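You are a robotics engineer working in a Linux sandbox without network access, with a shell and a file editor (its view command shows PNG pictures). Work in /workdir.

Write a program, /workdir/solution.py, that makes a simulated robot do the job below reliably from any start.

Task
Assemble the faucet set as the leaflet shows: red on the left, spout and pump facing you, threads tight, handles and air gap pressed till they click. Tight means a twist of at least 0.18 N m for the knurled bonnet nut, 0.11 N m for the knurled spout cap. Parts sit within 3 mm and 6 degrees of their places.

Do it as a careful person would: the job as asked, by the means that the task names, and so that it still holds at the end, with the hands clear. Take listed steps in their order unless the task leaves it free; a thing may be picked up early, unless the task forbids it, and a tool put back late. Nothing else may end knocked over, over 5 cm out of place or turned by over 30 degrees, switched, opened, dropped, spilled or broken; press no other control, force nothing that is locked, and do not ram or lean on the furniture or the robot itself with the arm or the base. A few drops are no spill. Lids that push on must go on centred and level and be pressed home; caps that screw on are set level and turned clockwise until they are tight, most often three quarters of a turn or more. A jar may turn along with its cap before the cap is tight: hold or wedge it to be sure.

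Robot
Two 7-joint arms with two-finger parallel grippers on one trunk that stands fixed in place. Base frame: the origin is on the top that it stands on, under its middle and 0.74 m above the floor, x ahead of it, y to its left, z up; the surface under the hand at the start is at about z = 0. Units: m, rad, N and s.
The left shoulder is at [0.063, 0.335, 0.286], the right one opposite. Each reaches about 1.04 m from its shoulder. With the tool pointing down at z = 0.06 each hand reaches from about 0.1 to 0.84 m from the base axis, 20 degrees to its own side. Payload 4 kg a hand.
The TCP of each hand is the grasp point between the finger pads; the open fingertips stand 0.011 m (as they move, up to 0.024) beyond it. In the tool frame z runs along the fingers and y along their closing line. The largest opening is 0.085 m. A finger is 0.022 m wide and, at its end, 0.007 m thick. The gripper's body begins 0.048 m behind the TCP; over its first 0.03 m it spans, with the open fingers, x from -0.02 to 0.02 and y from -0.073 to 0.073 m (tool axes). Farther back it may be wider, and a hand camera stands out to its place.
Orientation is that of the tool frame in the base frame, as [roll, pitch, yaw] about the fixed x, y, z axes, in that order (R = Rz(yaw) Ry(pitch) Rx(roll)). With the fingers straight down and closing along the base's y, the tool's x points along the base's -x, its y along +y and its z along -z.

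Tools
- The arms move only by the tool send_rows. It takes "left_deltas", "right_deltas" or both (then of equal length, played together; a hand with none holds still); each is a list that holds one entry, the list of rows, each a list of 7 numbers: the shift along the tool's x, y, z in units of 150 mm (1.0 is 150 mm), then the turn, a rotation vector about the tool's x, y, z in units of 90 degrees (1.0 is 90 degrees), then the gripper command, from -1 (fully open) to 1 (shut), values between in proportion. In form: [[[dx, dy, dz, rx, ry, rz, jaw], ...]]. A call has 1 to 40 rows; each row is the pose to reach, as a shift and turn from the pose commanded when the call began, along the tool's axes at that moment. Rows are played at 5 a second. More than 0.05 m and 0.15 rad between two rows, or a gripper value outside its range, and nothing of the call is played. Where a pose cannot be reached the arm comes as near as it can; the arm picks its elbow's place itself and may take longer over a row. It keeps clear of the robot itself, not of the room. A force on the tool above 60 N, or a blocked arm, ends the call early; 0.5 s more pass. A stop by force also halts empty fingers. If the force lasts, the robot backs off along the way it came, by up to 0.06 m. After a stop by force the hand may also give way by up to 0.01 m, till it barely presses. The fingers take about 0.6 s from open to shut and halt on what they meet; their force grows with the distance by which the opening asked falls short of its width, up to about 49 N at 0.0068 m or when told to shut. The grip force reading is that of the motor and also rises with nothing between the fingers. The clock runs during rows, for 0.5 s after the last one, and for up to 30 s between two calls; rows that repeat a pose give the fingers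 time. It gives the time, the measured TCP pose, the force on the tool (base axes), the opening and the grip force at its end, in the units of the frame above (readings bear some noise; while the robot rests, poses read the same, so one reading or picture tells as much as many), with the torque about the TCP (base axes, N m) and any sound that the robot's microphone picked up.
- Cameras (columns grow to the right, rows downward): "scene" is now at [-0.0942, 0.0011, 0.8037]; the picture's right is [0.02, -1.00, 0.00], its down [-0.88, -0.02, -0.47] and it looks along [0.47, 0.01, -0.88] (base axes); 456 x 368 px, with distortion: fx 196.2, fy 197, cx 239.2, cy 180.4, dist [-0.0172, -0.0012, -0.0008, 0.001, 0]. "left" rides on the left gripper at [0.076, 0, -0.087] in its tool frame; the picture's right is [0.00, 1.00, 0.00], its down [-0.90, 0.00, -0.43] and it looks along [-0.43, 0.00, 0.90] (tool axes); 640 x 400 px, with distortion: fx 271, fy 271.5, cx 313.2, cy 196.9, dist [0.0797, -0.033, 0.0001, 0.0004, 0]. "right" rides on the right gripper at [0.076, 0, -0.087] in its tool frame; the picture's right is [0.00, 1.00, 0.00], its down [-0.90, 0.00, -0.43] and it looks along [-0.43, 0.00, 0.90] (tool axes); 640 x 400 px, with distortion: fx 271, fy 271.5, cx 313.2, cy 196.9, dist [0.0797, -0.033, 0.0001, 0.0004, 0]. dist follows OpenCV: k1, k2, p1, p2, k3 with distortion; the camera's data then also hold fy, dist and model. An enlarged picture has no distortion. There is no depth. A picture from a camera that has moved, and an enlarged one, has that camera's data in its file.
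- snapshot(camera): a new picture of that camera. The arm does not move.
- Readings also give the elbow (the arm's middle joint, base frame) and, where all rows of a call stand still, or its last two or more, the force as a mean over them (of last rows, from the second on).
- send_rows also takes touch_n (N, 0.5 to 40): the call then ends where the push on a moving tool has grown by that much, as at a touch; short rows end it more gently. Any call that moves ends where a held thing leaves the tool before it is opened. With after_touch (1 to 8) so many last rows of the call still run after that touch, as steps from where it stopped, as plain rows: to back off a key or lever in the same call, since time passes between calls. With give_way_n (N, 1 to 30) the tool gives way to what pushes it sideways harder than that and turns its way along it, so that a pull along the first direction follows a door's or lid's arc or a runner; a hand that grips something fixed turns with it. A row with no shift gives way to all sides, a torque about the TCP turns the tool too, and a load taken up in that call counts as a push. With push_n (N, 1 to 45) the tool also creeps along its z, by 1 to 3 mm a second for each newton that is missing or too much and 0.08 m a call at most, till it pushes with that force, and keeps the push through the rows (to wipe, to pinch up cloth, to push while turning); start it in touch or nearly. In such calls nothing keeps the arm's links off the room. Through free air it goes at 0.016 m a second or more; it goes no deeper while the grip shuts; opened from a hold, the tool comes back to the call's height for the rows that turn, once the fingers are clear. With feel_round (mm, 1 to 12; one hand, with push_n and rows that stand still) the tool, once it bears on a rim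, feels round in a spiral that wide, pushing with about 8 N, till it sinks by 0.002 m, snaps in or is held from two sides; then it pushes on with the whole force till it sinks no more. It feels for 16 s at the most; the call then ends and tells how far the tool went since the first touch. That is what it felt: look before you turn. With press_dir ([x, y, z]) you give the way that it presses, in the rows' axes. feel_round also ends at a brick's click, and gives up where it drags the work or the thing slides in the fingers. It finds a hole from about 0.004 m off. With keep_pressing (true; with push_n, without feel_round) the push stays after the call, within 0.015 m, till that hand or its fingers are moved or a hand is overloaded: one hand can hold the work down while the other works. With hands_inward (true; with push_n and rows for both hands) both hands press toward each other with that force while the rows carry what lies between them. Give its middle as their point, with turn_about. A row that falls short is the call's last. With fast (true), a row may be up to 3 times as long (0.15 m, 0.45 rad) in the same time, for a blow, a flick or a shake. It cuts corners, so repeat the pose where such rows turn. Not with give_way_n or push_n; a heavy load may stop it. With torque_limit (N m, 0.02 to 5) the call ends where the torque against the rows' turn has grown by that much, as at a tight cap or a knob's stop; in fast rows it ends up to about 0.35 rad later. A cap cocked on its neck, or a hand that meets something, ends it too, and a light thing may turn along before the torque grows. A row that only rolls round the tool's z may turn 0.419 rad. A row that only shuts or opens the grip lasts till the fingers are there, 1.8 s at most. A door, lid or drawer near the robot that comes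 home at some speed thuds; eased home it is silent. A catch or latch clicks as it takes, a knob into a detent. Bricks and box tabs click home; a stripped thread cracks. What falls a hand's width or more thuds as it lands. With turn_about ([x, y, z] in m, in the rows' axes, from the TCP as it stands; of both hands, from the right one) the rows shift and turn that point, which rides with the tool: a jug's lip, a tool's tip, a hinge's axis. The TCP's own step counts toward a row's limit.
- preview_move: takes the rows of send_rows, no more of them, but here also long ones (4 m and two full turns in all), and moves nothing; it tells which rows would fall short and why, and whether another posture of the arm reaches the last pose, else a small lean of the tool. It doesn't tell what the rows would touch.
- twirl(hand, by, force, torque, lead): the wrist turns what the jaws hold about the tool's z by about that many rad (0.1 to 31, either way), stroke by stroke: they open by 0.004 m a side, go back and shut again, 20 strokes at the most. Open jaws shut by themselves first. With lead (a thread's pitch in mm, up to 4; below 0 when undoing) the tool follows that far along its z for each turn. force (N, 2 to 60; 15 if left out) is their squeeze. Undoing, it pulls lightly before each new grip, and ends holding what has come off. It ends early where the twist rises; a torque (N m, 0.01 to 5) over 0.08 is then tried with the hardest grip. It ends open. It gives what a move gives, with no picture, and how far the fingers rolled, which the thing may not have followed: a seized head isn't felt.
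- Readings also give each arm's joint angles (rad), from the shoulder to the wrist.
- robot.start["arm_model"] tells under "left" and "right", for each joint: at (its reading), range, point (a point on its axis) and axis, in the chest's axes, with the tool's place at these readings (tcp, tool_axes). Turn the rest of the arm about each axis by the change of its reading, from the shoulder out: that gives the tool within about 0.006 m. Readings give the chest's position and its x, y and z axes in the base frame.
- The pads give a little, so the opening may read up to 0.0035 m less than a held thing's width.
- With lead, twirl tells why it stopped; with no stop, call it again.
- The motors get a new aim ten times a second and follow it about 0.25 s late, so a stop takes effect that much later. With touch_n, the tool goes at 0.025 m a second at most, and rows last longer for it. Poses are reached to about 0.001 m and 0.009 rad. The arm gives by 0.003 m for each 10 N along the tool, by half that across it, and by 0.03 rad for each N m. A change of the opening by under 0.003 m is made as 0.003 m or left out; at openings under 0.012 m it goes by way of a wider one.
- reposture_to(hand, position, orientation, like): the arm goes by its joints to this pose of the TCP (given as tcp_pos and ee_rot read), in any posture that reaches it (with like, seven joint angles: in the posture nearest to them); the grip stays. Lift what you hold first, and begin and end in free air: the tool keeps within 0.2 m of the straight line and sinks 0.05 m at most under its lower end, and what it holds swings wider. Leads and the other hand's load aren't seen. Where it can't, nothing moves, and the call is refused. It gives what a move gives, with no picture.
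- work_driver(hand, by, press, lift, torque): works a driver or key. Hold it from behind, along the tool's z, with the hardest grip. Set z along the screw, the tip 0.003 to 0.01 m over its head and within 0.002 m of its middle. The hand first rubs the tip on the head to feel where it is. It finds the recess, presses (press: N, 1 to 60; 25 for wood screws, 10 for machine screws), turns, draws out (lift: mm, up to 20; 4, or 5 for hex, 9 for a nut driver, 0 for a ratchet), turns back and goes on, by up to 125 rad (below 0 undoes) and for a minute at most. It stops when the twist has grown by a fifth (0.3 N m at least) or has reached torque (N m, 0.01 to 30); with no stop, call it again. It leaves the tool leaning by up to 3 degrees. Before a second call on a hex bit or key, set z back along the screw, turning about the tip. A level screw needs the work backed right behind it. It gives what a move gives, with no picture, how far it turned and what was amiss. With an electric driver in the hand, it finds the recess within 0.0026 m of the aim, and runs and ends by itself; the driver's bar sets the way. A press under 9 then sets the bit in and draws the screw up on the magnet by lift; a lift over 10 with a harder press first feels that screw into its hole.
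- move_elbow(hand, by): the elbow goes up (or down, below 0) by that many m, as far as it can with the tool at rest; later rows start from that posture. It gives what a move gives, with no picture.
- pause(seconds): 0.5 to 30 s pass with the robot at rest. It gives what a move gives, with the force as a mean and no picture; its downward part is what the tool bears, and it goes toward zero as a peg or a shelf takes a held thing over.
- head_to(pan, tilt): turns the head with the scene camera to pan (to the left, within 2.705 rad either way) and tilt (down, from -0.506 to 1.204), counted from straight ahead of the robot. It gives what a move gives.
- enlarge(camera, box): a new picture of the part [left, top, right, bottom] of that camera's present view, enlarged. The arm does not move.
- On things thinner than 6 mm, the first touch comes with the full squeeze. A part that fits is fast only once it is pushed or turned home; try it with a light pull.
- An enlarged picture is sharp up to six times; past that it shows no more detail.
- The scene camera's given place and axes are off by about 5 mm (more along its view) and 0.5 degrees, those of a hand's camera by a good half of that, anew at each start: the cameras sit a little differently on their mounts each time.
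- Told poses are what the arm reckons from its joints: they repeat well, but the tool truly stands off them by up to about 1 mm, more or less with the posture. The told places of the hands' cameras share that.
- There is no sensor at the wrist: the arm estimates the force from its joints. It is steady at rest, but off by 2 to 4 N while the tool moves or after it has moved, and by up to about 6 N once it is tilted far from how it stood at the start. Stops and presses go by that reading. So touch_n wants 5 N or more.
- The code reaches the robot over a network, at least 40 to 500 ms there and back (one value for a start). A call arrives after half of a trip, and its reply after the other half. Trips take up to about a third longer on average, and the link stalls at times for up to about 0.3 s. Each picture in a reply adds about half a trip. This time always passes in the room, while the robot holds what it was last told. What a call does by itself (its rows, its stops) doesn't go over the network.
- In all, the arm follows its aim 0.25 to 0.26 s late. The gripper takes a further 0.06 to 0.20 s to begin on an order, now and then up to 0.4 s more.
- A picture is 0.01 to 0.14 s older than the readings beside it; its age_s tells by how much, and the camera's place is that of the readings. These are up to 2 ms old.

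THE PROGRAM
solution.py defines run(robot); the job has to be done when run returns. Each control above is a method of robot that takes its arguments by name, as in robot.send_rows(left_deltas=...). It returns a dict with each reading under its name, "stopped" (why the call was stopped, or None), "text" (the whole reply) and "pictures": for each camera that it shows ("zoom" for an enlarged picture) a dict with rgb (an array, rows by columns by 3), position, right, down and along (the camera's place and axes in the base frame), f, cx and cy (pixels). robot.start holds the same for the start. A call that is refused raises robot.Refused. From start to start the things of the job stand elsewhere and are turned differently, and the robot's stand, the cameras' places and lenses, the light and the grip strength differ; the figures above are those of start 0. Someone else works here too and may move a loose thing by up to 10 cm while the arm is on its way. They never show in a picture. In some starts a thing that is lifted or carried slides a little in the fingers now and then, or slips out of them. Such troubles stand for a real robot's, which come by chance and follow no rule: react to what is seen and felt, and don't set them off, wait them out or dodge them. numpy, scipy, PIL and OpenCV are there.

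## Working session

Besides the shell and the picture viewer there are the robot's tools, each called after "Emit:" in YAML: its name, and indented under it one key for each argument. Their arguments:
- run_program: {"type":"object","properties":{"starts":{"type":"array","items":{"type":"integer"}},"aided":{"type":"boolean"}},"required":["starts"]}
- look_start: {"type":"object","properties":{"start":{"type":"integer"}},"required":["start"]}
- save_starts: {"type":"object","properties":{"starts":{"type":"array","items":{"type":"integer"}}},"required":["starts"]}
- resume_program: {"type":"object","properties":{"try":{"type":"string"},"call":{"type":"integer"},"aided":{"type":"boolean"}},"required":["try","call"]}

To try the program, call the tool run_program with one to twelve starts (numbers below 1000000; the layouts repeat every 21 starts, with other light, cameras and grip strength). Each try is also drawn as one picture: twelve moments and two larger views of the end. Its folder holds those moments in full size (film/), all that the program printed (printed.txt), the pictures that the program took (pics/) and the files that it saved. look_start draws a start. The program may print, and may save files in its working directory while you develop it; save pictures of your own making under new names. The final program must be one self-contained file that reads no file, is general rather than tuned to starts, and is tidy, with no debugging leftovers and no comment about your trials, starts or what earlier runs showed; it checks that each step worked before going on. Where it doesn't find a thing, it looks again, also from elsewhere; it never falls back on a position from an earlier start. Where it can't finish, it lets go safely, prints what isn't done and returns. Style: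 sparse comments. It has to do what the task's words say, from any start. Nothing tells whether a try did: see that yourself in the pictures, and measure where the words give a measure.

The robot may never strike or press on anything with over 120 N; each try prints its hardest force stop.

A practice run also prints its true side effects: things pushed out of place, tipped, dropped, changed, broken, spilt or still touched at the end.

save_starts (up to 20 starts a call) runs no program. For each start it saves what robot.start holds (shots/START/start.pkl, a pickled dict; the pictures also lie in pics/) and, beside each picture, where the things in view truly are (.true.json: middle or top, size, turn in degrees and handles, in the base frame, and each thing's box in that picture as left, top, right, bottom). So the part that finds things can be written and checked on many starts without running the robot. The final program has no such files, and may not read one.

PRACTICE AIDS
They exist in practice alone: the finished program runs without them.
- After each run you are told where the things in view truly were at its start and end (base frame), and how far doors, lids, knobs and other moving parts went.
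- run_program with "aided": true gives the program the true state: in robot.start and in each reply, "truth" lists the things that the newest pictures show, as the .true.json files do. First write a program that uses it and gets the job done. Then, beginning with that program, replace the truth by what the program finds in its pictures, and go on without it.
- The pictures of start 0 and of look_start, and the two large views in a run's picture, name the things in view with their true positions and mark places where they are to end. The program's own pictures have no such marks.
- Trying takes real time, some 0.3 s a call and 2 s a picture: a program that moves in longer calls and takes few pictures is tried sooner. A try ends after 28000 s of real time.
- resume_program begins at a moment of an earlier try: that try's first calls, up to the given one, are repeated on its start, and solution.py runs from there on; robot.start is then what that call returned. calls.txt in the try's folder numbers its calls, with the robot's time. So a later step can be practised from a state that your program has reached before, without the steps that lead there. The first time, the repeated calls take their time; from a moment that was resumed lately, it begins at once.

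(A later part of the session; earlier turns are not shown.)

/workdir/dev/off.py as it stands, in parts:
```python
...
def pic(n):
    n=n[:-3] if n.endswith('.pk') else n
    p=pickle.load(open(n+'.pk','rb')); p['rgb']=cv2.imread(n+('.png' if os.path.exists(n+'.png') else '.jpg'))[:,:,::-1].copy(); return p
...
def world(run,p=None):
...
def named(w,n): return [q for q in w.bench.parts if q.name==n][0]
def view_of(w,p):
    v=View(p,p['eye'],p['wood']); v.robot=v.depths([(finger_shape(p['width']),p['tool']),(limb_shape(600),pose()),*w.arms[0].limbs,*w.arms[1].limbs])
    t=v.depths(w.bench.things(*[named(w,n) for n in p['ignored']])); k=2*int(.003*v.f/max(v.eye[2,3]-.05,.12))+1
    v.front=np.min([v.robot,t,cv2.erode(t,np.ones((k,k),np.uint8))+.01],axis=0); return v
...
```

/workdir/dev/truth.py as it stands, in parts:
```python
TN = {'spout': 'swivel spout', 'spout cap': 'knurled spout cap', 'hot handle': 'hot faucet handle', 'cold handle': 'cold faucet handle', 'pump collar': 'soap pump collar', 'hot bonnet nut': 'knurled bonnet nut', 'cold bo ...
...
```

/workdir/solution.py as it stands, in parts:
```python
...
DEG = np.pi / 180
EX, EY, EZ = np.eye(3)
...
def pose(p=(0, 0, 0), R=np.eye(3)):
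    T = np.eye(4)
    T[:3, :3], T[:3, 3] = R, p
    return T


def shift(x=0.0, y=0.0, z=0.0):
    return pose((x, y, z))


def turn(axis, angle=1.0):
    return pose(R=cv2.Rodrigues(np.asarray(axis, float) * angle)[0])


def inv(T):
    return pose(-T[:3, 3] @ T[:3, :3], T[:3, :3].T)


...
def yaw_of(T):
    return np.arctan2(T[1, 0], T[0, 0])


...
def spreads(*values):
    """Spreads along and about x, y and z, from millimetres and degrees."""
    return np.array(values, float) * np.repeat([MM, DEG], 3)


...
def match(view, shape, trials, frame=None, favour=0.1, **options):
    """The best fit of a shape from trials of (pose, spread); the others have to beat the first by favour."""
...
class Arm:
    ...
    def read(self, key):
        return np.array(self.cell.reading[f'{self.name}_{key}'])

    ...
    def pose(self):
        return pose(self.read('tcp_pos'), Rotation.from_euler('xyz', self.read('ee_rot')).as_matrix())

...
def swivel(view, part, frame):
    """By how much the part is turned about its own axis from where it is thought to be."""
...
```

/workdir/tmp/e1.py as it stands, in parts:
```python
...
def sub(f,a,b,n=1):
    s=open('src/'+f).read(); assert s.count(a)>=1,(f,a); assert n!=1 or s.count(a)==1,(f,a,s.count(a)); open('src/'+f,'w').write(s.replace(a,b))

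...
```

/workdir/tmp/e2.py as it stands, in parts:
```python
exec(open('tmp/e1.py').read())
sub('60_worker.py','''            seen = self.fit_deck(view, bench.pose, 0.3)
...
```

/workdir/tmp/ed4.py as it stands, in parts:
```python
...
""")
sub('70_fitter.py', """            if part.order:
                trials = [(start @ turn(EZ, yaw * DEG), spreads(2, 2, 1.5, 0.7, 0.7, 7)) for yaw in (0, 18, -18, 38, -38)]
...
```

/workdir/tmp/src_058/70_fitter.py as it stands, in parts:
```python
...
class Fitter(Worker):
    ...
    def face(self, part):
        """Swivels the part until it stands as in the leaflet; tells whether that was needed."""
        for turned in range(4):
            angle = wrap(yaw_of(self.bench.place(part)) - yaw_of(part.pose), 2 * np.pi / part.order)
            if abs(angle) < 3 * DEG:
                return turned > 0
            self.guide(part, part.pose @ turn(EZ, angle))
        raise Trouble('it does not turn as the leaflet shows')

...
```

View /workdir/tmp/a.png

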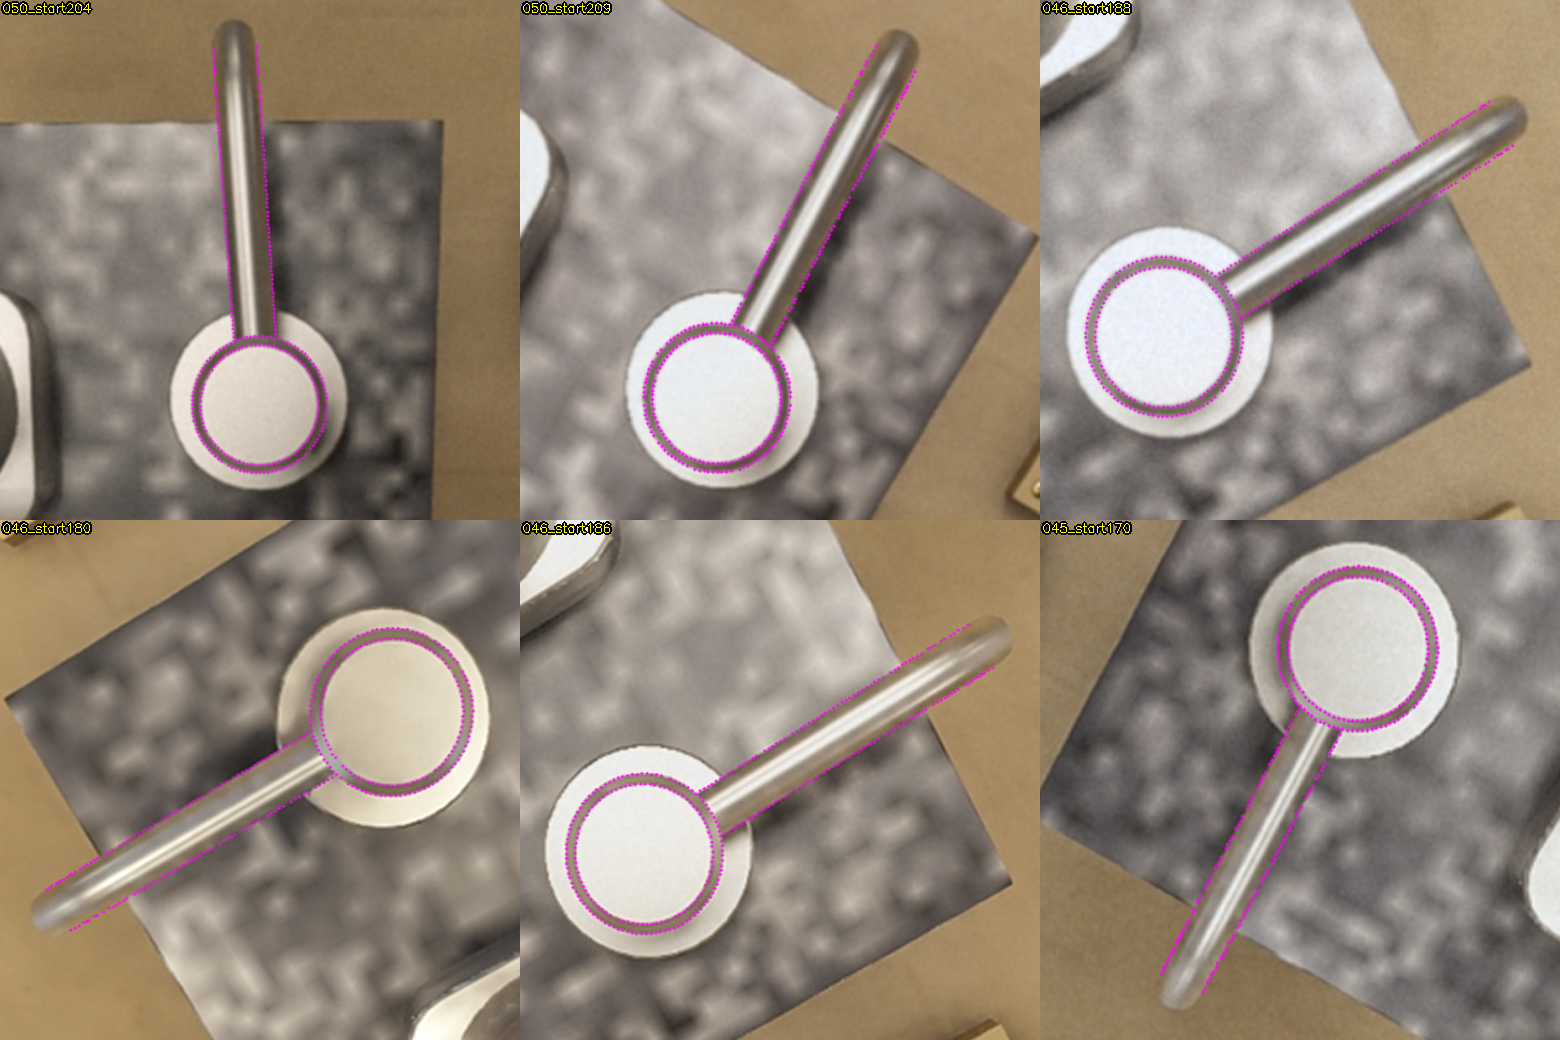

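```bash
cd /workdir && diff <(grep -A4 "def pump_shape" runs/050_start204/solution.py) <(grep -A4 "def pump_shape" solution.py); grep "inspect True" runs/050_start204/log.txt | tail -3 | cut -c1-200; cat > tmp/y3.py <<'EOF'
exec(open('dev/off.py').read())
E=[]
for d in sorted(glob.glob('runs/04[56]_start*')+glob.glob('runs/050_start*')):
    run=d[5:]
    fs=sorted(glob.glob('runs/%s/v*_inspect.pk'%run))
    for f in fs[-2:]:
        p=pic(f); name=(p['ignored'] or [''])[0]
        if name not in ('soap pump','spout'): continue
        w=world(run,p); part=named(w,name); v=view_of(w,p)
        place=w.bench.place(part); frame=pose(place[:3,3]+EZ*(part.middle-place[:3,3]))
        start=part.pose@turn(EZ,swivel(v,part,frame))
        trials=[(start,spreads(1.5,1.5,1.5,.7,.7,3)),(start,spreads(4,4,4,5,5,8))]+[(shift(z=r)@start,spreads(4,4,4,6,6,10)) for r in (.008,.016)]
        seen=match(v,part.shape,trials,frame,.12)
        t=[t for t in p['truth'] or [] if t['name']==TN.get(name,name)]
        if t and abs(t[0]['yaw']+90)<20: E.append((name=='spout',yaw_of(inv(place)@seen.pose)/DEG,t[0]['yaw']+90,yaw_of(place)/DEG%360-180))
E=np.array(E)
for k in (0,1):
    e=E[E[:,0]==k]; d=e[:,1]-e[:,2]
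    print('spout' if k else 'pump',len(e),'mean %.2f sd %.2f max %.2f'%(d.mean(),d.std(),np.abs(d).max()),'true',np.unique(e[:,2],return_counts=True))
EOF
OMP_NUM_THREADS=1 timeout 500 python3 tmp/y3.py
```

```text
4c4
<     return shape.tube(CHROME, [(13, 100.5), (49, 101.2), (57, 100.5), (63, 97.5), (67.5, 93.3)], 3.5)
---
>     return shape.tube(CHROME, [(13, 100.5), (49, 101.2), (57, 100.5), (63, 97.5), (67.5, 93.3)], 4.1)
1698 inspect True like 0.90 1.00 1.00 w8.0 #0 / 0.90 1.00 1.00 w8.0 #0 off [ 0.3 -0.2 -2.2] lean 0.1 yaw 2.5 TRUE [-31. 176.  82.] yaw -86.0 tilt 0 z [0.027, 0.136]
1702 inspect True like 0.96 1.00 0.67 w7.8 #0 / 0.96 1.00 0.67 w7.8 #0 off [-0.6  0.2 -1.8] lean 0.7 yaw -0.7 TRUE [-82.   1. 151.] yaw -91.0 tilt 1 z [0.101, 0.201]
1706 inspect True like 0.90 1.00 1.00 w8.1 #0 / 0.89 1.00 1.00 w8.1 #0 off [ 0.1 -0.4 -2.2] lean 0.1 yaw 2.4 TRUE [-31. 176.  82.] yaw -86.0 tilt 0 z [0.027, 0.136]
pump 36 mean -0.01 sd 0.45 max 2.09 true (array([-3., -1.,  0.,  1.,  2.,  4.]), array([ 2,  2, 17,  7,  7,  1]))
spout 31 mean -0.27 sd 0.62 max 2.64 true (array([-1.,  0.,  1.]), array([ 5, 24,  2]))
```

```bash
cd /workdir && python3 - <<'EOF'
exec(open('tmp/e1.py').read())
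sub('70_fitter.py', "            if abs(angle) < 3 * DEG:\n                return turned > 0\n",
    "            if abs(angle) < (1.5 if part.order == 1 and turned < 2 else 3) * DEG:\n                return turned > 0\n")
EOF
./build.sh && diff solution.py tmp/solution_058.py; cp -r src tmp/src_059; cp solution.py tmp/solution_059.py; grep -n "#" solution.py | cut -c1-150
```

```text
2233c2233
<             if abs(angle) < (1.5 if part.order == 1 and turned < 2 else 3) * DEG:
---
>             if abs(angle) < 3 * DEG:
28:# ---------------------------------------------------------------- poses
104:# ---------------------------------------------------------------- shapes (drawn in mm)
125:        self.dome = None        # points on a polished top that is round about the origin
344:# ---------------------------------------------------------------- parts
355:    depth: float = 0.0          # if set, how far the corners of slanting pads reach past the frame's z
381:    place: tuple                # y and z of its foot on the deck
382:    entry: float                # how far above its place it begins to go on
384:    rests: list                 # the tips and spins with which it can lie
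385:    usual: int = 1              # how many of those are to be expected unless it has fallen
386:    order: int = 0              # of its symmetry; 0 if it is round
390:    sinks: float = 0.0          # from how far above its place it slides home by itself
391:    nestle: float = 0.0         # how far the open fingers move up along it, to close right under what juts out
392:    stands_off: float = 0.0     # how far above its place it stays until it is turned or pressed home
393:    holder: np.ndarray = None   # its pose, but for a turn, in its holder beside the deck
394:    hooks: tuple = ()           # holes that a fingertip can drag it by
395:    socket: object = None       # a loose part that it stands in
398:    handled: bool = False       # it may no longer lie as it was put out
399:    last: np.ndarray = None     # where it was before it went missing
400:    refuted: tuple = ()         # places where it was wrongly thought to be
401:    searches: int = 0           # how often it was sought in vain
402:    pushes: tuple = ()          # where it lay when it was pushed, and which way
514:    # Only the highest of these holds sets the pump down without a drop.
524:# ---------------------------------------------------------------- vision
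570:        # Glare washes brass out to the hue of the bench, but leaves it lighter.
880:# ---------------------------------------------------------------- arms
956:        self.load = None        # the part in the fingers
957:        self.held = pose()      # its pose in the tool's frame
958:        self.shown = None       # that pose as the camera last showed it
1076:# ---------------------------------------------------------------- the bench and plans on it
1079:ROOF = 0.064                # the deck's underside
1080:LEVELS = (0, 0.084, 0.104)  # the tops of bench, deck and deck plate
1174:        self.misses = []    # arms with tool poses at which something went wrong
1470:# ---------------------------------------------------------------- moving and looking
1477:        # The deck's speckle can pass for a thin nozzle.
1492:        self.posts = []     # the survey's stations: arm, tool pose, posture, and views with the points that they show
1548:            # The hand swings about while the arm changes its posture.
1793:            # A long plate also fits fairly well when it is off along its length.
1796:        # A fallen part may lie in another way, or lean on something.
1884:            # The camera judges distance poorly, so a change along its line of sight counts for less.
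1908:# ---------------------------------------------------------------- the job
1917:        self.aimed = None       # the arm and tool pose of the present attempt
1918:        self.swung = False      # the spout has been turned under its cap
2090:            # It has caught its thread, and so is on.
2100:            # With its load eased, the arm does not spring down as the fingers open.
```

Emit:
run_program:
  starts: [251,252,253,254,255,256,257,258,259,260,261,262]

```text
start 251: the program ran to its end; ended at 1517 s after 721 calls; force stops 0; side effects: none; picture: runs/059_start251/film.png
truly, at the start (base frame, m): hot cartridge middle [0.502, 0.518, 0.032], turned 159.0 degrees; cold cartridge middle [0.244, -0.309, 0.032], turned 177.0 degrees; deck plate middle [0.2, -0.055, 0.01], turned 92.0 degrees; swivel spout middle [0.436, -0.335, 0.056], turned -90.0 degrees; soap pump collar middle [0.195, 0.539, 0.018], turned 157.0 degrees; soap pump middle [0.48, 0.445, 0.009], turned -113.0 degrees; knurled bonnet nut middle [0.65, 0.393, 0.009], turned -57.0 degrees; hot faucet handle middle [0.471, 0.285, 0.034], turned 129.0 degrees; knurled bonnet nut middle [0.355, -0.467, 0.009], turned 180.0 degrees; cold faucet handle middle [0.619, -0.199, 0.034], turned -103.0 degrees; knurled spout cap middle [0.22, -0.247, 0.012], turned 137.0 degrees; air gap cap middle [0.279, 0.42, 0.009], turned 92.0 degrees; air gap cover middle [0.476, -0.235, 0.023], turned -129.0 degrees; leaflet middle [0.67, 0.125, 0.133], turned -95.0 degrees
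truly, at the end (base frame, m): hot cartridge middle [0.365, 0.15, 0.126], turned -13.0 degrees; deck plate middle [0.366, 0.049, 0.094], turned 90.0 degrees; swivel spout middle [0.283, 0.051, 0.151], turned -91.0 degrees; soap pump collar middle [0.364, 0.229, 0.084], turned -107.0 degrees; soap pump middle [0.334, 0.228, 0.082], turned -90.0 degrees; knurled bonnet nut middle [0.365, -0.05, 0.12], turned 31.0 degrees; hot faucet handle middle [0.365, 0.15, 0.139], turned 0.0 degrees; cold faucet handle middle [0.365, -0.05, 0.139], turned 90.0 degrees; knurled spout cap middle [0.365, 0.05, 0.181], turned 125.0 degrees; air gap cap middle [0.365, -0.128, 0.115], turned -43.0 degrees; air gap cover middle [0.365, -0.128, 0.111], turned 157.0 degrees
pump collar: it slipped out of the fingers
pump collar: it slipped out of the fingers
pump collar: the fingers did not get it
air gap cover: it slipped out of the fingers

start 252: the program ran to its end; ended at 1496 s after 685 calls; force stops 0; side effects: none; picture: runs/059_start252/film.png
truly, at the start (base frame, m): hot cartridge middle [0.541, 0.514, 0.032], turned 137.0 degrees; cold cartridge middle [0.184, -0.298, 0.032], turned -27.0 degrees; deck plate middle [0.13, -0.099, 0.01], turned -82.0 degrees; swivel spout middle [0.436, -0.335, 0.056], turned -90.0 degrees; soap pump collar middle [0.145, 0.205, 0.018], turned -131.0 degrees; soap pump middle [0.494, 0.234, 0.009], turned -170.0 degrees; knurled bonnet nut middle [0.257, 0.38, 0.009], turned -17.0 degrees; hot faucet handle middle [0.461, 0.232, 0.034], turned 53.0 degrees; knurled bonnet nut middle [0.477, -0.119, 0.009], turned -177.0 degrees; cold faucet handle middle [0.602, -0.223, 0.034], turned -175.0 degrees; knurled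 spout cap middle [0.629, -0.384, 0.012], turned 103.0 degrees; air gap cap middle [0.209, 0.309, 0.009], turned -9.0 degrees; air gap cover middle [0.336, -0.498, 0.023], turned 6.0 degrees; leaflet middle [0.65, 0.102, 0.133], turned -84.0 degrees
truly, at the end (base frame, m): hot cartridge middle [0.365, 0.15, 0.126], turned -91.0 degrees; cold cartridge middle [0.365, -0.05, 0.126], turned -145.0 degrees; deck plate middle [0.366, 0.049, 0.094], turned -89.0 degrees; swivel spout middle [0.283, 0.051, 0.151], turned -90.0 degrees; soap pump collar middle [0.364, 0.228, 0.084], turned 33.0 degrees; soap pump middle [0.333, 0.228, 0.082], turned -89.0 degrees; knurled bonnet nut middle [0.365, -0.05, 0.12], turned 144.0 degrees; hot faucet handle middle [0.365, 0.15, 0.139], turned 0.0 degrees; knurled bonnet nut middle [0.365, 0.15, 0.12], turned 96.0 degrees; cold faucet handle middle [0.365, -0.05, 0.139], turned 180.0 degrees; knurled spout cap middle [0.365, 0.05, 0.181], turned 93.0 degrees; air gap cap middle [0.365, -0.128, 0.115], turned 141.0 degrees; air gap cover middle [0.365, -0.128, 0.111], turned 39.0 degrees
soap pump: it slipped out of the fingers

start 253: the program ran to its end; ended at 1256 s after 574 calls; force stops 0; side effects: none; picture: runs/059_start253/film.png
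truly, at the start (base frame, m): hot cartridge middle [0.414, 0.336, 0.032], turned -65.0 degrees; cold cartridge middle [0.268, -0.172, 0.032], turned -87.0 degrees; deck plate middle [0.157, 0.154, 0.01], turned -103.0 degrees; swivel spout middle [0.436, -0.385, 0.056], turned -90.0 degrees; soap pump collar middle [0.584, 0.285, 0.018], turned -73.0 degrees; soap pump middle [0.47, 0.385, 0.058], turned -90.0 degrees; knurled bonnet nut middle [0.239, 0.414, 0.009], turned 8.0 degrees; hot faucet handle middle [0.504, 0.2, 0.034], turned 112.0 degrees; knurled bonnet nut middle [0.196, -0.319, 0.009], turned 86.0 degrees; cold faucet handle middle [0.468, -0.067, 0.034], turned 132.0 degrees; knurled spout cap middle [0.326, -0.494, 0.012], turned 78.0 degrees; air gap cap middle [0.57, 0.409, 0.009], turned 177.0 degrees; air gap cover middle [0.405, -0.305, 0.023], turned -61.0 degrees
truly, at the end (base frame, m): hot cartridge middle [0.366, 0.1, 0.126], turned 175.0 degrees; cold cartridge middle [0.365, -0.1, 0.126], turned 98.0 degrees; deck plate middle [0.366, 0.001, 0.094], turned 90.0 degrees; swivel spout middle [0.283, 0.001, 0.151], turned -90.0 degrees; soap pump collar middle [0.366, 0.177, 0.084], turned 17.0 degrees; soap pump middle [0.335, 0.178, 0.082], turned -90.0 degrees; knurled bonnet nut middle [0.365, 0.1, 0.12], turned -94.0 degrees; hot faucet handle middle [0.366, 0.1, 0.139], turned 0.0 degrees; knurled bonnet nut middle [0.365, -0.1, 0.12], turned 146.0 degrees; cold faucet handle middle [0.365, -0.1, 0.139], turned 0.0 degrees; knurled spout cap middle [0.365, 0.0, 0.181], turned -142.0 degrees; air gap cap middle [0.365, -0.178, 0.115], turned 27.0 degrees; air gap cover middle [0.365, -0.178, 0.111], turned 59.0 degrees

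start 254: the program ran to its end; ended at 1320 s after 626 calls; force stops 0; side effects: none; picture: runs/059_start254/film.png
truly, at the start (base frame, m): hot cartridge middle [0.261, 0.059, 0.032], turned 86.0 degrees; cold cartridge middle [0.491, -0.577, 0.032], turned -38.0 degrees; deck plate middle [0.224, -0.105, 0.01], turned -81.0 degrees; swivel spout middle [0.436, -0.485, 0.056], turned -90.0 degrees; soap pump collar middle [0.212, 0.268, 0.018], turned -80.0 degrees; soap pump middle [0.475, 0.292, 0.009], turned 126.0 degrees; knurled bonnet nut middle [0.372, 0.47, 0.009], turned -79.0 degrees; hot faucet handle middle [0.473, 0.174, 0.034], turned 159.0 degrees; knurled bonnet nut middle [0.112, -0.216, 0.009], turned -10.0 degrees; cold faucet handle middle [0.492, -0.354, 0.034], turned -1.0 degrees; knurled spout cap middle [0.389, -0.6, 0.012], turned -74.0 degrees; air gap cap middle [0.422, 0.356, 0.009], turned 38.0 degrees; air gap cover middle [0.191, -0.335, 0.023], turned 20.0 degrees; leaflet middle [0.673, -0.196, 0.133], turned -98.0 degrees
truly, at the end (base frame, m): deck plate middle [0.366, -0.099, 0.094], turned -90.0 degrees; swivel spout middle [0.283, -0.1, 0.151], turned -90.0 degrees; soap pump collar middle [0.366, 0.079, 0.084], turned 142.0 degrees; soap pump middle [0.336, 0.078, 0.082], turned -89.0 degrees; knurled bonnet nut middle [0.365, 0.0, 0.12], turned -10.0 degrees; hot faucet handle middle [0.365, -0.001, 0.139], turned 0.0 degrees; cold faucet handle middle [0.365, -0.2, 0.139], turned 180.0 degrees; knurled spout cap middle [0.365, -0.1, 0.181], turned 113.0 degrees; air gap cap middle [0.365, -0.278, 0.115], turned -142.0 degrees; air gap cover middle [0.365, -0.278, 0.111], turned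 20.0 degrees

start 255: the program ran to its end; ended at 1593 s after 675 calls; force stops 0; side effects: none; picture: runs/059_start255/film.png
truly, at the start (base frame, m): hot cartridge middle [0.222, 0.248, 0.032], turned -68.0 degrees; cold cartridge middle [0.221, -0.231, 0.032], turned 65.0 degrees; deck plate middle [0.224, 0.071, 0.01], turned -86.0 degrees; swivel spout middle [0.436, -0.335, 0.056], turned -90.0 degrees; soap pump collar middle [0.185, 0.436, 0.018], turned -165.0 degrees; soap pump middle [0.47, 0.435, 0.058], turned -90.0 degrees; knurled bonnet nut middle [0.273, 0.6, 0.009], turned -144.0 degrees; hot faucet handle middle [0.421, 0.339, 0.034], turned 54.0 degrees; knurled bonnet nut middle [0.464, 0.058, 0.009], turned -3.0 degrees; cold faucet handle middle [0.443, -0.197, 0.034], turned -109.0 degrees; knurled spout cap middle [0.069, -0.161, 0.012], turned -148.0 degrees; air gap cap middle [0.402, 0.574, 0.009], turned 11.0 degrees; air gap cover middle [0.165, -0.156, 0.023], turned 55.0 degrees
truly, at the end (base frame, m): hot cartridge middle [0.365, 0.15, 0.126], turned -113.0 degrees; cold cartridge middle [0.364, -0.05, 0.126], turned 141.0 degrees; deck plate middle [0.366, 0.051, 0.094], turned 90.0 degrees; swivel spout middle [0.283, 0.05, 0.151], turned -90.0 degrees; soap pump collar middle [0.365, 0.228, 0.084], turned -136.0 degrees; soap pump middle [0.335, 0.229, 0.082], turned -91.0 degrees; knurled bonnet nut middle [0.365, -0.05, 0.12], turned -157.0 degrees; hot faucet handle middle [0.365, 0.15, 0.139], turned 0.0 degrees; knurled bonnet nut middle [0.365, 0.15, 0.12], turned -3.0 degrees; cold faucet handle middle [0.364, -0.05, 0.139], turned -180.0 degrees; knurled spout cap middle [0.365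, 0.05, 0.181], turned -159.0 degrees; air gap cap middle [0.365, -0.128, 0.115], turned 103.0 degrees; air gap cover middle [0.365, -0.128, 0.111], turned -65.0 degrees
deck plate: it slipped out of the fingers
deck plate: it slipped out of the fingers
hot handle: it slipped out of the fingers

start 256: the program ran to its end; ended at 1320 s after 628 calls; force stops 0; side effects: none; picture: runs/059_start256/film.png
truly, at the start (base frame, m): hot cartridge middle [0.418, 0.287, 0.032], turned 19.0 degrees; cold cartridge middle [0.156, -0.345, 0.032], turned 144.0 degrees; deck plate middle [0.226, -0.014, 0.01], turned -77.0 degrees; swivel spout middle [0.436, -0.385, 0.056], turned -90.0 degrees; soap pump collar middle [0.176, 0.248, 0.018], turned 154.0 degrees; soap pump middle [0.47, 0.385, 0.058], turned -90.0 degrees; knurled bonnet nut middle [0.174, 0.165, 0.009], turned 0.0 degrees; hot faucet handle middle [0.504, 0.148, 0.034], turned -13.0 degrees; knurled bonnet nut middle [0.082, -0.133, 0.009], turned 42.0 degrees; cold faucet handle middle [0.485, -0.278, 0.034], turned -19.0 degrees; knurled spout cap middle [0.468, -0.467, 0.012], turned -160.0 degrees; air gap cap middle [0.232, 0.323, 0.009], turned -75.0 degrees; cabinet screw box middle [0.52, -0.56, 0.038], turned -6.0 degrees; leaflet middle [0.659, -0.066, 0.133], turned -91.0 degrees; silicone tube middle [0.72, -0.58, 0.145], turned -90.0 degrees
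truly, at the end (base frame, m): hot cartridge middle [0.365, 0.1, 0.126], turned -131.0 degrees; deck plate middle [0.366, 0.001, 0.094], turned -90.0 degrees; swivel spout middle [0.283, -0.001, 0.151], turned -89.0 degrees; soap pump collar middle [0.365, 0.178, 0.084], turned -26.0 degrees; soap pump middle [0.334, 0.179, 0.082], turned -91.0 degrees; hot faucet handle middle [0.365, 0.1, 0.139], turned -180.0 degrees; cold faucet handle middle [0.365, -0.1, 0.139], turned 0.0 degrees; knurled spout cap middle [0.365, 0.0, 0.181], turned 127.0 degrees; air gap cover middle [0.365, -0.178, 0.111], turned 81.0 degrees

start 257: the program ran to its end; ended at 1635 s after 827 calls; force stops 0; side effects: none; picture: runs/059_start257/film.png
truly, at the start (base frame, m): hot cartridge middle [0.237, 0.459, 0.032], turned -44.0 degrees; cold cartridge middle [0.182, -0.407, 0.032], turned -2.0 degrees; deck plate middle [0.206, -0.125, 0.01], turned -68.0 degrees; swivel spout middle [0.436, -0.485, 0.056], turned -90.0 degrees; soap pump collar middle [0.242, 0.393, 0.018], turned 33.0 degrees; soap pump middle [0.502, 0.11, 0.009], turned -91.0 degrees; knurled bonnet nut middle [0.147, 0.25, 0.009], turned 42.0 degrees; hot faucet handle middle [0.407, 0.179, 0.034], turned -102.0 degrees; knurled bonnet nut middle [0.494, -0.08, 0.009], turned -52.0 degrees; cold faucet handle middle [0.49, -0.312, 0.034], turned 7.0 degrees; knurled spout cap middle [0.47, -0.578, 0.012], turned 96.0 degrees; air gap cap middle [0.247, 0.097, 0.009], turned 167.0 degrees; air gap cover middle [0.264, -0.296, 0.023], turned -173.0 degrees; leaflet middle [0.647, -0.11, 0.133], turned -91.0 degrees
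truly, at the end (base frame, m): hot cartridge middle [0.237, 0.459, 0.032], turned -44.0 degrees; cold cartridge middle [0.182, -0.407, 0.032], turned -2.0 degrees; deck plate middle [0.206, -0.125, 0.01], turned -68.0 degrees; swivel spout middle [0.436, -0.485, 0.056], turned -90.0 degrees; soap pump collar middle [0.242, 0.393, 0.018], turned 33.0 degrees; soap pump middle [0.502, 0.11, 0.009], turned -91.0 degrees; knurled bonnet nut middle [0.147, 0.25, 0.009], turned 42.0 degrees; hot faucet handle middle [0.407, 0.179, 0.034], turned -102.0 degrees; knurled bonnet nut middle [0.494, -0.08, 0.009], turned -52.0 degrees; cold faucet handle middle [0.49, -0.312, 0.034], turned 7.0 degrees; knurled spout cap middle [0.47, -0.578, 0.012], turned 96.0 degrees; air gap cap middle [0.247, 0.097, 0.009], turned 167.0 degrees; air gap cover middle [0.264, -0.296, 0.023], turned -173.0 degrees
survey: the valve body is not where it seemed to be
survey: the valve body is not where it seemed to be
survey: the valve body is not where it seemed to be
survey: the valve body is not where it seemed to be
survey: the valve body is not where it seemed to be
survey: the valve body is not where it seemed to be
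survey: the valve body is not where it seemed to be
survey: the valve body is not where it seemed to be
survey: the valve body is not where it seemed to be
survey: the valve body is not where it seemed to be
survey: the valve body is not where it seemed to be
survey: the valve body is not where it seemed to be
survey: the valve body is not where it seemed to be
survey: the valve body is not where it seemed to be
Not done, since it gave up on the survey: survey, hot cartridge, cold cartridge, deck plate, hot bonnet nut, cold bonnet nut, spout, spout cap, hot handle, cold handle, air gap cap, pump collar, air gap cover, soap pump, last look

start 258: the program ran to its end; ended at 1621 s after 650 calls; force stops 0; side effects: none; picture: runs/059_start258/film.png
truly, at the start (base frame, m): hot cartridge middle [0.29, 0.447, 0.032], turned 19.0 degrees; cold cartridge middle [0.457, -0.101, 0.032], turned 113.0 degrees; deck plate middle [0.456, 0.103, 0.01], turned -88.0 degrees; swivel spout middle [0.436, -0.335, 0.056], turned -90.0 degrees; soap pump collar middle [0.202, 0.206, 0.018], turned 27.0 degrees; soap pump middle [0.505, 0.487, 0.009], turned 64.0 degrees; knurled bonnet nut middle [0.197, 0.282, 0.009], turned -115.0 degrees; hot faucet handle middle [0.472, 0.317, 0.034], turned 90.0 degrees; knurled bonnet nut middle [0.275, -0.405, 0.009], turned -114.0 degrees; cold faucet handle middle [0.435, -0.218, 0.034], turned 106.0 degrees; knurled spout cap middle [0.178, -0.391, 0.012], turned -168.0 degrees; air gap cap middle [0.396, 0.555, 0.009], turned -21.0 degrees; air gap cover middle [0.239, -0.289, 0.023], turned 123.0 degrees; leaflet middle [0.607, -0.004, 0.133], turned -91.0 degrees
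truly, at the end (base frame, m): hot cartridge middle [0.365, 0.15, 0.126], turned -41.0 degrees; cold cartridge middle [0.365, -0.05, 0.126], turned 114.0 degrees; deck plate middle [0.366, 0.05, 0.094], turned 90.0 degrees; swivel spout middle [0.283, 0.05, 0.151], turned -90.0 degrees; soap pump collar middle [0.364, 0.228, 0.084], turned -62.0 degrees; soap pump middle [0.333, 0.228, 0.082], turned -90.0 degrees; hot faucet handle middle [0.365, 0.15, 0.139], turned -179.0 degrees; cold faucet handle middle [0.365, -0.05, 0.139], turned -89.0 degrees; knurled spout cap middle [0.365, 0.05, 0.181], turned -163.0 degrees; air gap cap middle [0.365, -0.128, 0.115], turned -125.0 degrees; air gap cover middle [0.365, -0.128, 0.111], turned -161.0 degrees

start 259: the program ran to its end; ended at 1453 s after 625 calls; force stops 0; side effects: none; picture: runs/059_start259/film.png
truly, at the start (base frame, m): hot cartridge middle [0.184, 0.05, 0.032], turned -1.0 degrees; cold cartridge middle [0.476, -0.285, 0.032], turned 126.0 degrees; deck plate middle [0.182, -0.111, 0.01], turned -93.0 degrees; swivel spout middle [0.386, -0.435, 0.056], turned -90.0 degrees; soap pump collar middle [0.075, 0.214, 0.018], turned -45.0 degrees; soap pump middle [0.462, 0.389, 0.009], turned 158.0 degrees; knurled bonnet nut middle [0.22, 0.441, 0.009], turned 45.0 degrees; hot faucet handle middle [0.375, 0.25, 0.034], turned -123.0 degrees; knurled bonnet nut middle [0.372, -0.499, 0.009], turned 48.0 degrees; cold faucet handle middle [0.461, -0.207, 0.034], turned 37.0 degrees; knurled spout cap middle [0.422, -0.367, 0.012], turned -134.0 degrees; air gap cap middle [0.087, 0.042, 0.009], turned -144.0 degrees; air gap cover middle [0.566, -0.445, 0.023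], turned -123.0 degrees; leaflet middle [0.628, -0.018, 0.133], turned -88.0 degrees
truly, at the end (base frame, m): cold cartridge middle [0.315, -0.15, 0.126], turned 156.0 degrees; deck plate middle [0.316, -0.051, 0.094], turned 90.0 degrees; swivel spout middle [0.233, -0.049, 0.151], turned -90.0 degrees; soap pump collar middle [0.314, 0.128, 0.084], turned 90.0 degrees; soap pump middle [0.284, 0.128, 0.082], turned -90.0 degrees; knurled bonnet nut middle [0.315, 0.05, 0.12], turned 18.0 degrees; hot faucet handle middle [0.316, 0.05, 0.139], turned 180.0 degrees; knurled bonnet nut middle [0.315, -0.15, 0.12], turned 28.0 degrees; cold faucet handle middle [0.315, -0.15, 0.139], turned 180.0 degrees; knurled spout cap middle [0.315, -0.05, 0.181], turned 50.0 degrees; air gap cover middle [0.315, -0.228, 0.111], turned 28.0 degrees
deck plate: it cannot be put there as it sits in the fingers

start 260: the program ran to its end; ended at 1481 s after 658 calls; force stops 0; side effects: none; picture: runs/059_start260/film.png
truly, at the start (base frame, m): hot cartridge middle [0.159, 0.214, 0.032], turned -177.0 degrees; cold cartridge middle [0.556, -0.067, 0.032], turned -49.0 degrees; deck plate middle [0.192, 0.403, 0.01], turned 72.0 degrees; swivel spout middle [0.436, -0.185, 0.056], turned -90.0 degrees; soap pump collar middle [0.577, 0.557, 0.018], turned 85.0 degrees; soap pump middle [0.722, 0.71, 0.009], turned -78.0 degrees; knurled bonnet nut middle [0.301, 0.719, 0.009], turned -35.0 degrees; hot faucet handle middle [0.512, 0.472, 0.034], turned -52.0 degrees; knurled bonnet nut middle [0.501, 0.156, 0.009], turned 22.0 degrees; cold faucet handle middle [0.495, -0.09, 0.034], turned -90.0 degrees; knurled spout cap middle [0.453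, 0.034, 0.012], turned -157.0 degrees; air gap cap middle [0.374, 0.489, 0.009], turned 115.0 degrees; air gap cover middle [0.232, -0.016, 0.023], turned 174.0 degrees; leaflet middle [0.639, 0.2, 0.133], turned -90.0 degrees
truly, at the end (base frame, m): cold cartridge middle [0.365, 0.1, 0.126], turned -78.0 degrees; deck plate middle [0.364, 0.2, 0.094], turned -90.0 degrees; swivel spout middle [0.283, 0.2, 0.151], turned -90.0 degrees; soap pump collar middle [0.366, 0.378, 0.084], turned -18.0 degrees; soap pump middle [0.336, 0.379, 0.082], turned -91.0 degrees; knurled bonnet nut middle [0.365, 0.1, 0.12], turned 23.0 degrees; hot faucet handle middle [0.365, 0.301, 0.139], turned 90.0 degrees; knurled bonnet nut middle [0.365, 0.3, 0.12], turned 130.0 degrees; cold faucet handle middle [0.365, 0.1, 0.139], turned -90.0 degrees; knurled spout cap middle [0.365, 0.2, 0.181], turned 13.0 degrees; air gap cap middle [0.365, 0.022, 0.115], turned -21.0 degrees; air gap cover middle [0.365, 0.022, 0.111], turned 54.0 degrees
cold handle: it slipped out of the fingers
soap pump: it slipped out of the fingers

start 261: the program ran to its end; ended at 1664 s after 681 calls; force stops 0; side effects: none; picture: runs/059_start261/film.png
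truly, at the start (base frame, m): hot cartridge middle [0.494, 0.261, 0.032], turned -22.0 degrees; cold cartridge middle [0.472, -0.18, 0.032], turned -178.0 degrees; deck plate middle [0.139, 0.085, 0.01], turned -65.0 degrees; swivel spout middle [0.436, -0.335, 0.056], turned -90.0 degrees; soap pump collar middle [0.401, 0.403, 0.02], turned -20.0 degrees; soap pump middle [0.512, 0.489, 0.009], turned 153.0 degrees; knurled bonnet nut middle [0.172, 0.483, 0.009], turned -102.0 degrees; hot faucet handle middle [0.405, 0.317, 0.034], turned -91.0 degrees; knurled bonnet nut middle [0.238, -0.16, 0.009], turned 162.0 degrees; cold faucet handle middle [0.495, -0.25, 0.034], turned -92.0 degrees; knurled spout cap middle [0.487, -0.112, 0.012], turned -118.0 degrees; air gap cover middle [0.23, -0.293, 0.023], turned 142.0 degrees
truly, at the end (base frame, m): hot cartridge middle [0.365, 0.15, 0.126], turned 7.0 degrees; cold cartridge middle [0.365, -0.05, 0.126], turned -73.0 degrees; deck plate middle [0.366, 0.051, 0.094], turned 90.0 degrees; swivel spout middle [0.283, 0.051, 0.151], turned -90.0 degrees; soap pump collar middle [0.365, 0.228, 0.084], turned 74.0 degrees; soap pump middle [0.334, 0.227, 0.082], turned -90.0 degrees; knurled bonnet nut middle [0.365, -0.05, 0.12], turned -13.0 degrees; hot faucet handle middle [0.365, 0.15, 0.139], turned -90.0 degrees; knurled bonnet nut middle [0.365, 0.15, 0.12], turned 128.0 degrees; cold faucet handle middle [0.365, -0.05, 0.139], turned 91.0 degrees; knurled spout cap middle [0.365, 0.05, 0.181], turned 129.0 degrees; air gap cover middle [0.365, -0.128, 0.111], turned 51.0 degrees
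cold bonnet nut: it slipped out of the fingers
cold bonnet nut: it slipped out of the fingers

start 262: the program ran to its end; ended at 1346 s after 629 calls; force stops 0; side effects: none; picture: runs/059_start262/film.png
truly, at the start (base frame, m): hot cartridge middle [0.225, 0.331, 0.032], turned 32.0 degrees; cold cartridge middle [0.221, -0.34, 0.032], turned -45.0 degrees; deck plate middle [0.23, -0.04, 0.01], turned 51.0 degrees; swivel spout middle [0.436, -0.385, 0.056], turned -90.0 degrees; soap pump collar middle [0.355, 0.502, 0.018], turned -10.0 degrees; soap pump middle [0.479, 0.538, 0.009], turned -90.0 degrees; knurled bonnet nut middle [0.097, 0.16, 0.009], turned 136.0 degrees; hot faucet handle middle [0.587, 0.313, 0.034], turned -121.0 degrees; knurled bonnet nut middle [0.225, -0.262, 0.009], turned 122.0 degrees; cold faucet handle middle [0.446, -0.263, 0.034], turned -176.0 degrees; knurled spout cap middle [0.59, -0.28, 0.012], turned 60.0 degrees; air gap cap middle [0.609, 0.464, 0.009], turned -51.0 degrees; air gap cover middle [0.358, -0.522, 0.023], turned 89.0 degrees
truly, at the end (base frame, m): hot cartridge middle [0.365, 0.1, 0.126], turned 74.0 degrees; cold cartridge middle [0.365, -0.1, 0.126], turned -90.0 degrees; deck plate middle [0.366, -0.001, 0.094], turned 90.0 degrees; swivel spout middle [0.283, 0.0, 0.151], turned -90.0 degrees; soap pump collar middle [0.364, 0.178, 0.084], turned 78.0 degrees; soap pump middle [0.335, 0.178, 0.082], turned -89.0 degrees; hot faucet handle middle [0.365, 0.1, 0.139], turned -90.0 degrees; knurled bonnet nut middle [0.365, 0.1, 0.12], turned 119.0 degrees; cold faucet handle middle [0.365, -0.1, 0.139], turned 0.0 degrees; knurled spout cap middle [0.365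, 0.0, 0.181], turned -144.0 degrees; air gap cap middle [0.365, -0.178, 0.115], turned -81.0 degrees; air gap cover middle [0.365, -0.178, 0.111], turned -149.0 degrees
hot cartridge: it slipped out of the fingers
```

```bash
cd /workdir; grep -n "def find_deck" -B2 -A112 src/60_worker.py; find runs/059_start257/pics -name '*.png' | sort | head -30 | xargs -n1 basename | tr '\n' ' '
```

```text
142-        return Match(view, bench.valve, T, 0)
143-
144:    def find_deck(self):
145-        """Finds the deck roughly, with the head's camera."""
146-        for pan in (0.0, 0.45, -0.45):
147-            self.cell.call('head_to', pan=pan, tilt=1.05)
148-            eye = eye_of(self.cell.call('snapshot', camera='scene')['pictures']['scene'])
149-            middle = eye[:3, 3] - eye[:3, 2] * eye[2, 3] / eye[2, 2]
150-            picture = self.cell.photograph('scene', eye, box_around(middle, (0.21, 0.42, 0)))
151-            view = View(picture, eye_of(picture), self.cell.wood['scene'])
152-            spotted = Plan(view, middle, (0.25, 0.4)).search(self.bench.valve, pose(), np.arange(-44, 45, 2) * DEG, 4)
153-            fits = [self.fit_deck(view, T, 2) for _, T in spotted]
154-            seen = max(fits, key=lambda seen: seen.edge * seen.colour, default=None)
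155-            if seen and seen.edge * seen.colour > 0.4 and seen.share > 0.9:
156-                self.bench.pose = shift(*seen.pose[:2, 3]) @ turn(EZ, yaw_of(seen.pose))
157-                return
158-        raise Trouble('the deck is not to be seen')
159-
160-    def find_mount(self, arm):
161-        """Finds how the camera sits on the hand, from the edges of the open pads."""
162-        for x in (-0.15, -0.12, 0.1):
163-            self.overlook(apply(self.bench.pose, (x, 0.3 * arm.side, 0)), 0.42, [arm])
164-            view = self.look(arm, apply(arm.pose, box_around((0, 0, 0), (0.012, OPEN / 2 + 0.015, 0.02))))
165-            view.front, tool, pads = view.depths([]), arm.pose, pad_shape(arm.width)
166-            frame, spread = pose(tool[:3, 3], view.eye[:3, :3]), spreads(2, 2, 3, 0.25, 0.25, 0.25)
167-            best, score = None, 0
168-            for offset in sorted(itertools.product((0, -5, 5), (0, -5, 5), range(-24, 25, 4)), key=np.linalg.norm):
169-                start = pose(view.eye[:3, :3] @ offset * MM) @ tool
170-                seen = fit(view, [(pads, start)], spread, frame, rounds=(1, 0.4, 0.15, 0, 0)) @ start
171-                best, score = max((best, score), (seen, agreement(view, [(pads, seen)], 0)), key=lambda pair: pair[1])
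172-                if score > 0.92:
173-                    break
174-            if score > 0.6:
175-                arm.camera = inv(best) @ view.eye
176-                return
177-        raise Trouble('the hand camera does not show its fingers')
178-
179-    def sight_deck(self, arm):
180-        """The deck's x, y and yaw, as the arm's camera sees them from opposite sides."""
181-        bench = self.bench
182-        for yaw in (0, 180):
183-            self.overlook(apply(bench.pose, (0, 0, 0.1)), 0.3, [arm], range(yaw - 45, yaw + 46, 15))
184-            view = self.look(arm, apply(bench.pose, box_around((0, 0, 0.11), (0.05, 0.21, 0.03))))
185-            view.front = view.robot
186-            seen = self.fit_deck(view, bench.pose, 0.3)
187-            for aside in circle(0.018, 0.014) if seen.edge < 0.7 else ():
188-                seen = max(seen, self.fit_deck(view, pose(aside) @ bench.pose, 0.3), key=lambda seen: seen.edge)
189-            if seen.edge > 0.63:
190-                yield *seen.pose[:2, 3], yaw_of(seen.pose)
191-
192-    def guesses(self, view, parts, fallen=False):
193-        """Poses of the parts in the view, each with its merit."""
194-        bench, plan, found = self.bench, Plan(view, *view.footprint()), []
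195-        levels = LEVELS if fallen and view.pixels(apply(bench.pose, bench.deck.hull(0.02)))[2].any() else LEVELS[:1]
196-        lies = [(part, level, shift(z=level) @ part.resting(rest)) for part in parts
197-                for rest in part.rests[:None if fallen else part.usual] for level in levels]
198-        stands = [(part, None, shift(*-part.holder[:2, 3]) @ part.holder) for part in parts if part.holder is not None]
199-        for part, level, T in lies + stands:
200-            for score, guess in plan.search(part.shape, T, part.yaws(T), 3):
201-                points = apply(guess, part.shape.hull())
202-                if not (near(guess, bench.pose @ part.holder, 0.03, np.inf) if level is None
203-                        else level in bench.levels(points.mean(0))):
204-                    continue
205-                seen = match(view, part.shape, [(guess, spreads(3, 3, 0.5, 0.3, 0.3, 4))], rounds=(1, 0))
206-                if seen.plausible(0.42) and seen.share > 0.15:
207-                    doubt = 0.2 * bench.amid_clutter(points) + 0.1 * bool(level)
208-                    found.append((seen.likeness * (score * seen.colour * seen.share) ** 0.3 - doubt, part, seen.pose, view))
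209-        return found
210-
211-    def identify(self, guesses, least=0.36):
212-        """Gives each part the best pose that no other explains better."""
213-        guesses = [(merit - 0.2 * part.refutals(T), part, T, view) for merit, part, T, view in guesses]
214-        for merit, part, T, view in sorted(guesses, key=lambda guess: -guess[0]):
215-            if part.pose is None and merit > least:
216-                points, others = apply(T, part.shape.hull(0.006)), [p for p in self.bench.parts if p.pose is not None]
217-                covered = view.depths([(p.shape, p.pose) for p in others if not p.fitted])[view.pixels(points)[0]] < 8
218-                if covered.mean() < 0.6 and all((cKDTree(p.points(0.006)).query(points)[0] < 0.008).mean() < 0.25
219-                                                for p in others):
220-                    self.bench.locate(part, T)
221-
222-    def survey(self):
223-        bench, decks, self.posts = self.bench, [], []
224-        self.find_deck()
225-        for arm in self.arms:
226-            self.find_mount(arm)
227-            decks += self.sight_deck(arm)
228-            if decks:
229-                x, y, yaw = np.mean(decks, axis=0)
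230-                bench.pose = shift(x, y) @ turn(EZ, yaw)
231-            for y in (0.15 * arm.side, 0.43 * arm.side):
232-                self.overlook(apply(bench.pose, (0.02, y, 0)), 0.47, [arm], [90 * arm.side + d for d in (0, -10, 10)])
233-                boxes = [apply(bench.pose, box_around((x, y, 0), (0.25, 0.17, 0))) for x in (-0.1, 0.16)]
234-                self.posts.append((arm, arm.aim, arm.joints, [(self.look(arm, box), box) for box in boxes]))
235-        if not decks:
236-            raise Trouble('the valve body is not where it seemed to be')
237-        views = [view for *_, sights in self.posts for view, _ in sights]
238-        self.identify([guess for view in views for guess in self.guesses(view, bench.parts)])
239-        for view in views:
240-            bench.note(view)
241-            parts = view.depths([(p.shape, p.pose) for p in bench.parts if p.pose is not None])
242-            view.tones[cv2.erode(parts, np.ones((7, 7), np.uint8)) < 8] = 9
243-            view.colours = None
244-
245-    def revisits(self, parts, around):
246-        """Guesses from the survey's stations, the nearest first; fallen parts count only where something has changed."""
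247-        for arm, T, q, sights in sorted(self.posts, key=lambda post: abs(post[3][0][1][:, 1].mean() - around[1])):
248-            self.travel(arm, T, q)
249-            found = []
250-            for earlier, box in sights:
251-                view = self.look(arm, box)
252-                found += self.guesses(view, parts)
253-                view.keep_new(earlier)
254-                found += self.guesses(view, parts, True)
255-            yield found
256-
000_left.png 000_right.png 000_scene.png 012_scene.png 013_zoom.png 019_zoom.png 024_zoom.png 029_zoom.png 035_zoom.png 036_zoom.png 041_zoom.png 042_zoom.png 052_zoom.png 058_zoom.png 063_zoom.png 069_zoom.png 070_zoom.png 075_zoom.png 076_zoom.png 080_scene.png 081_zoom.png 089_zoom.png 094_zoom.png 099_zoom.png 106_zoom.png 107_zoom.png 111_zoom.png 112_zoom.png 120_zoom.png 125_zoom.png 
```

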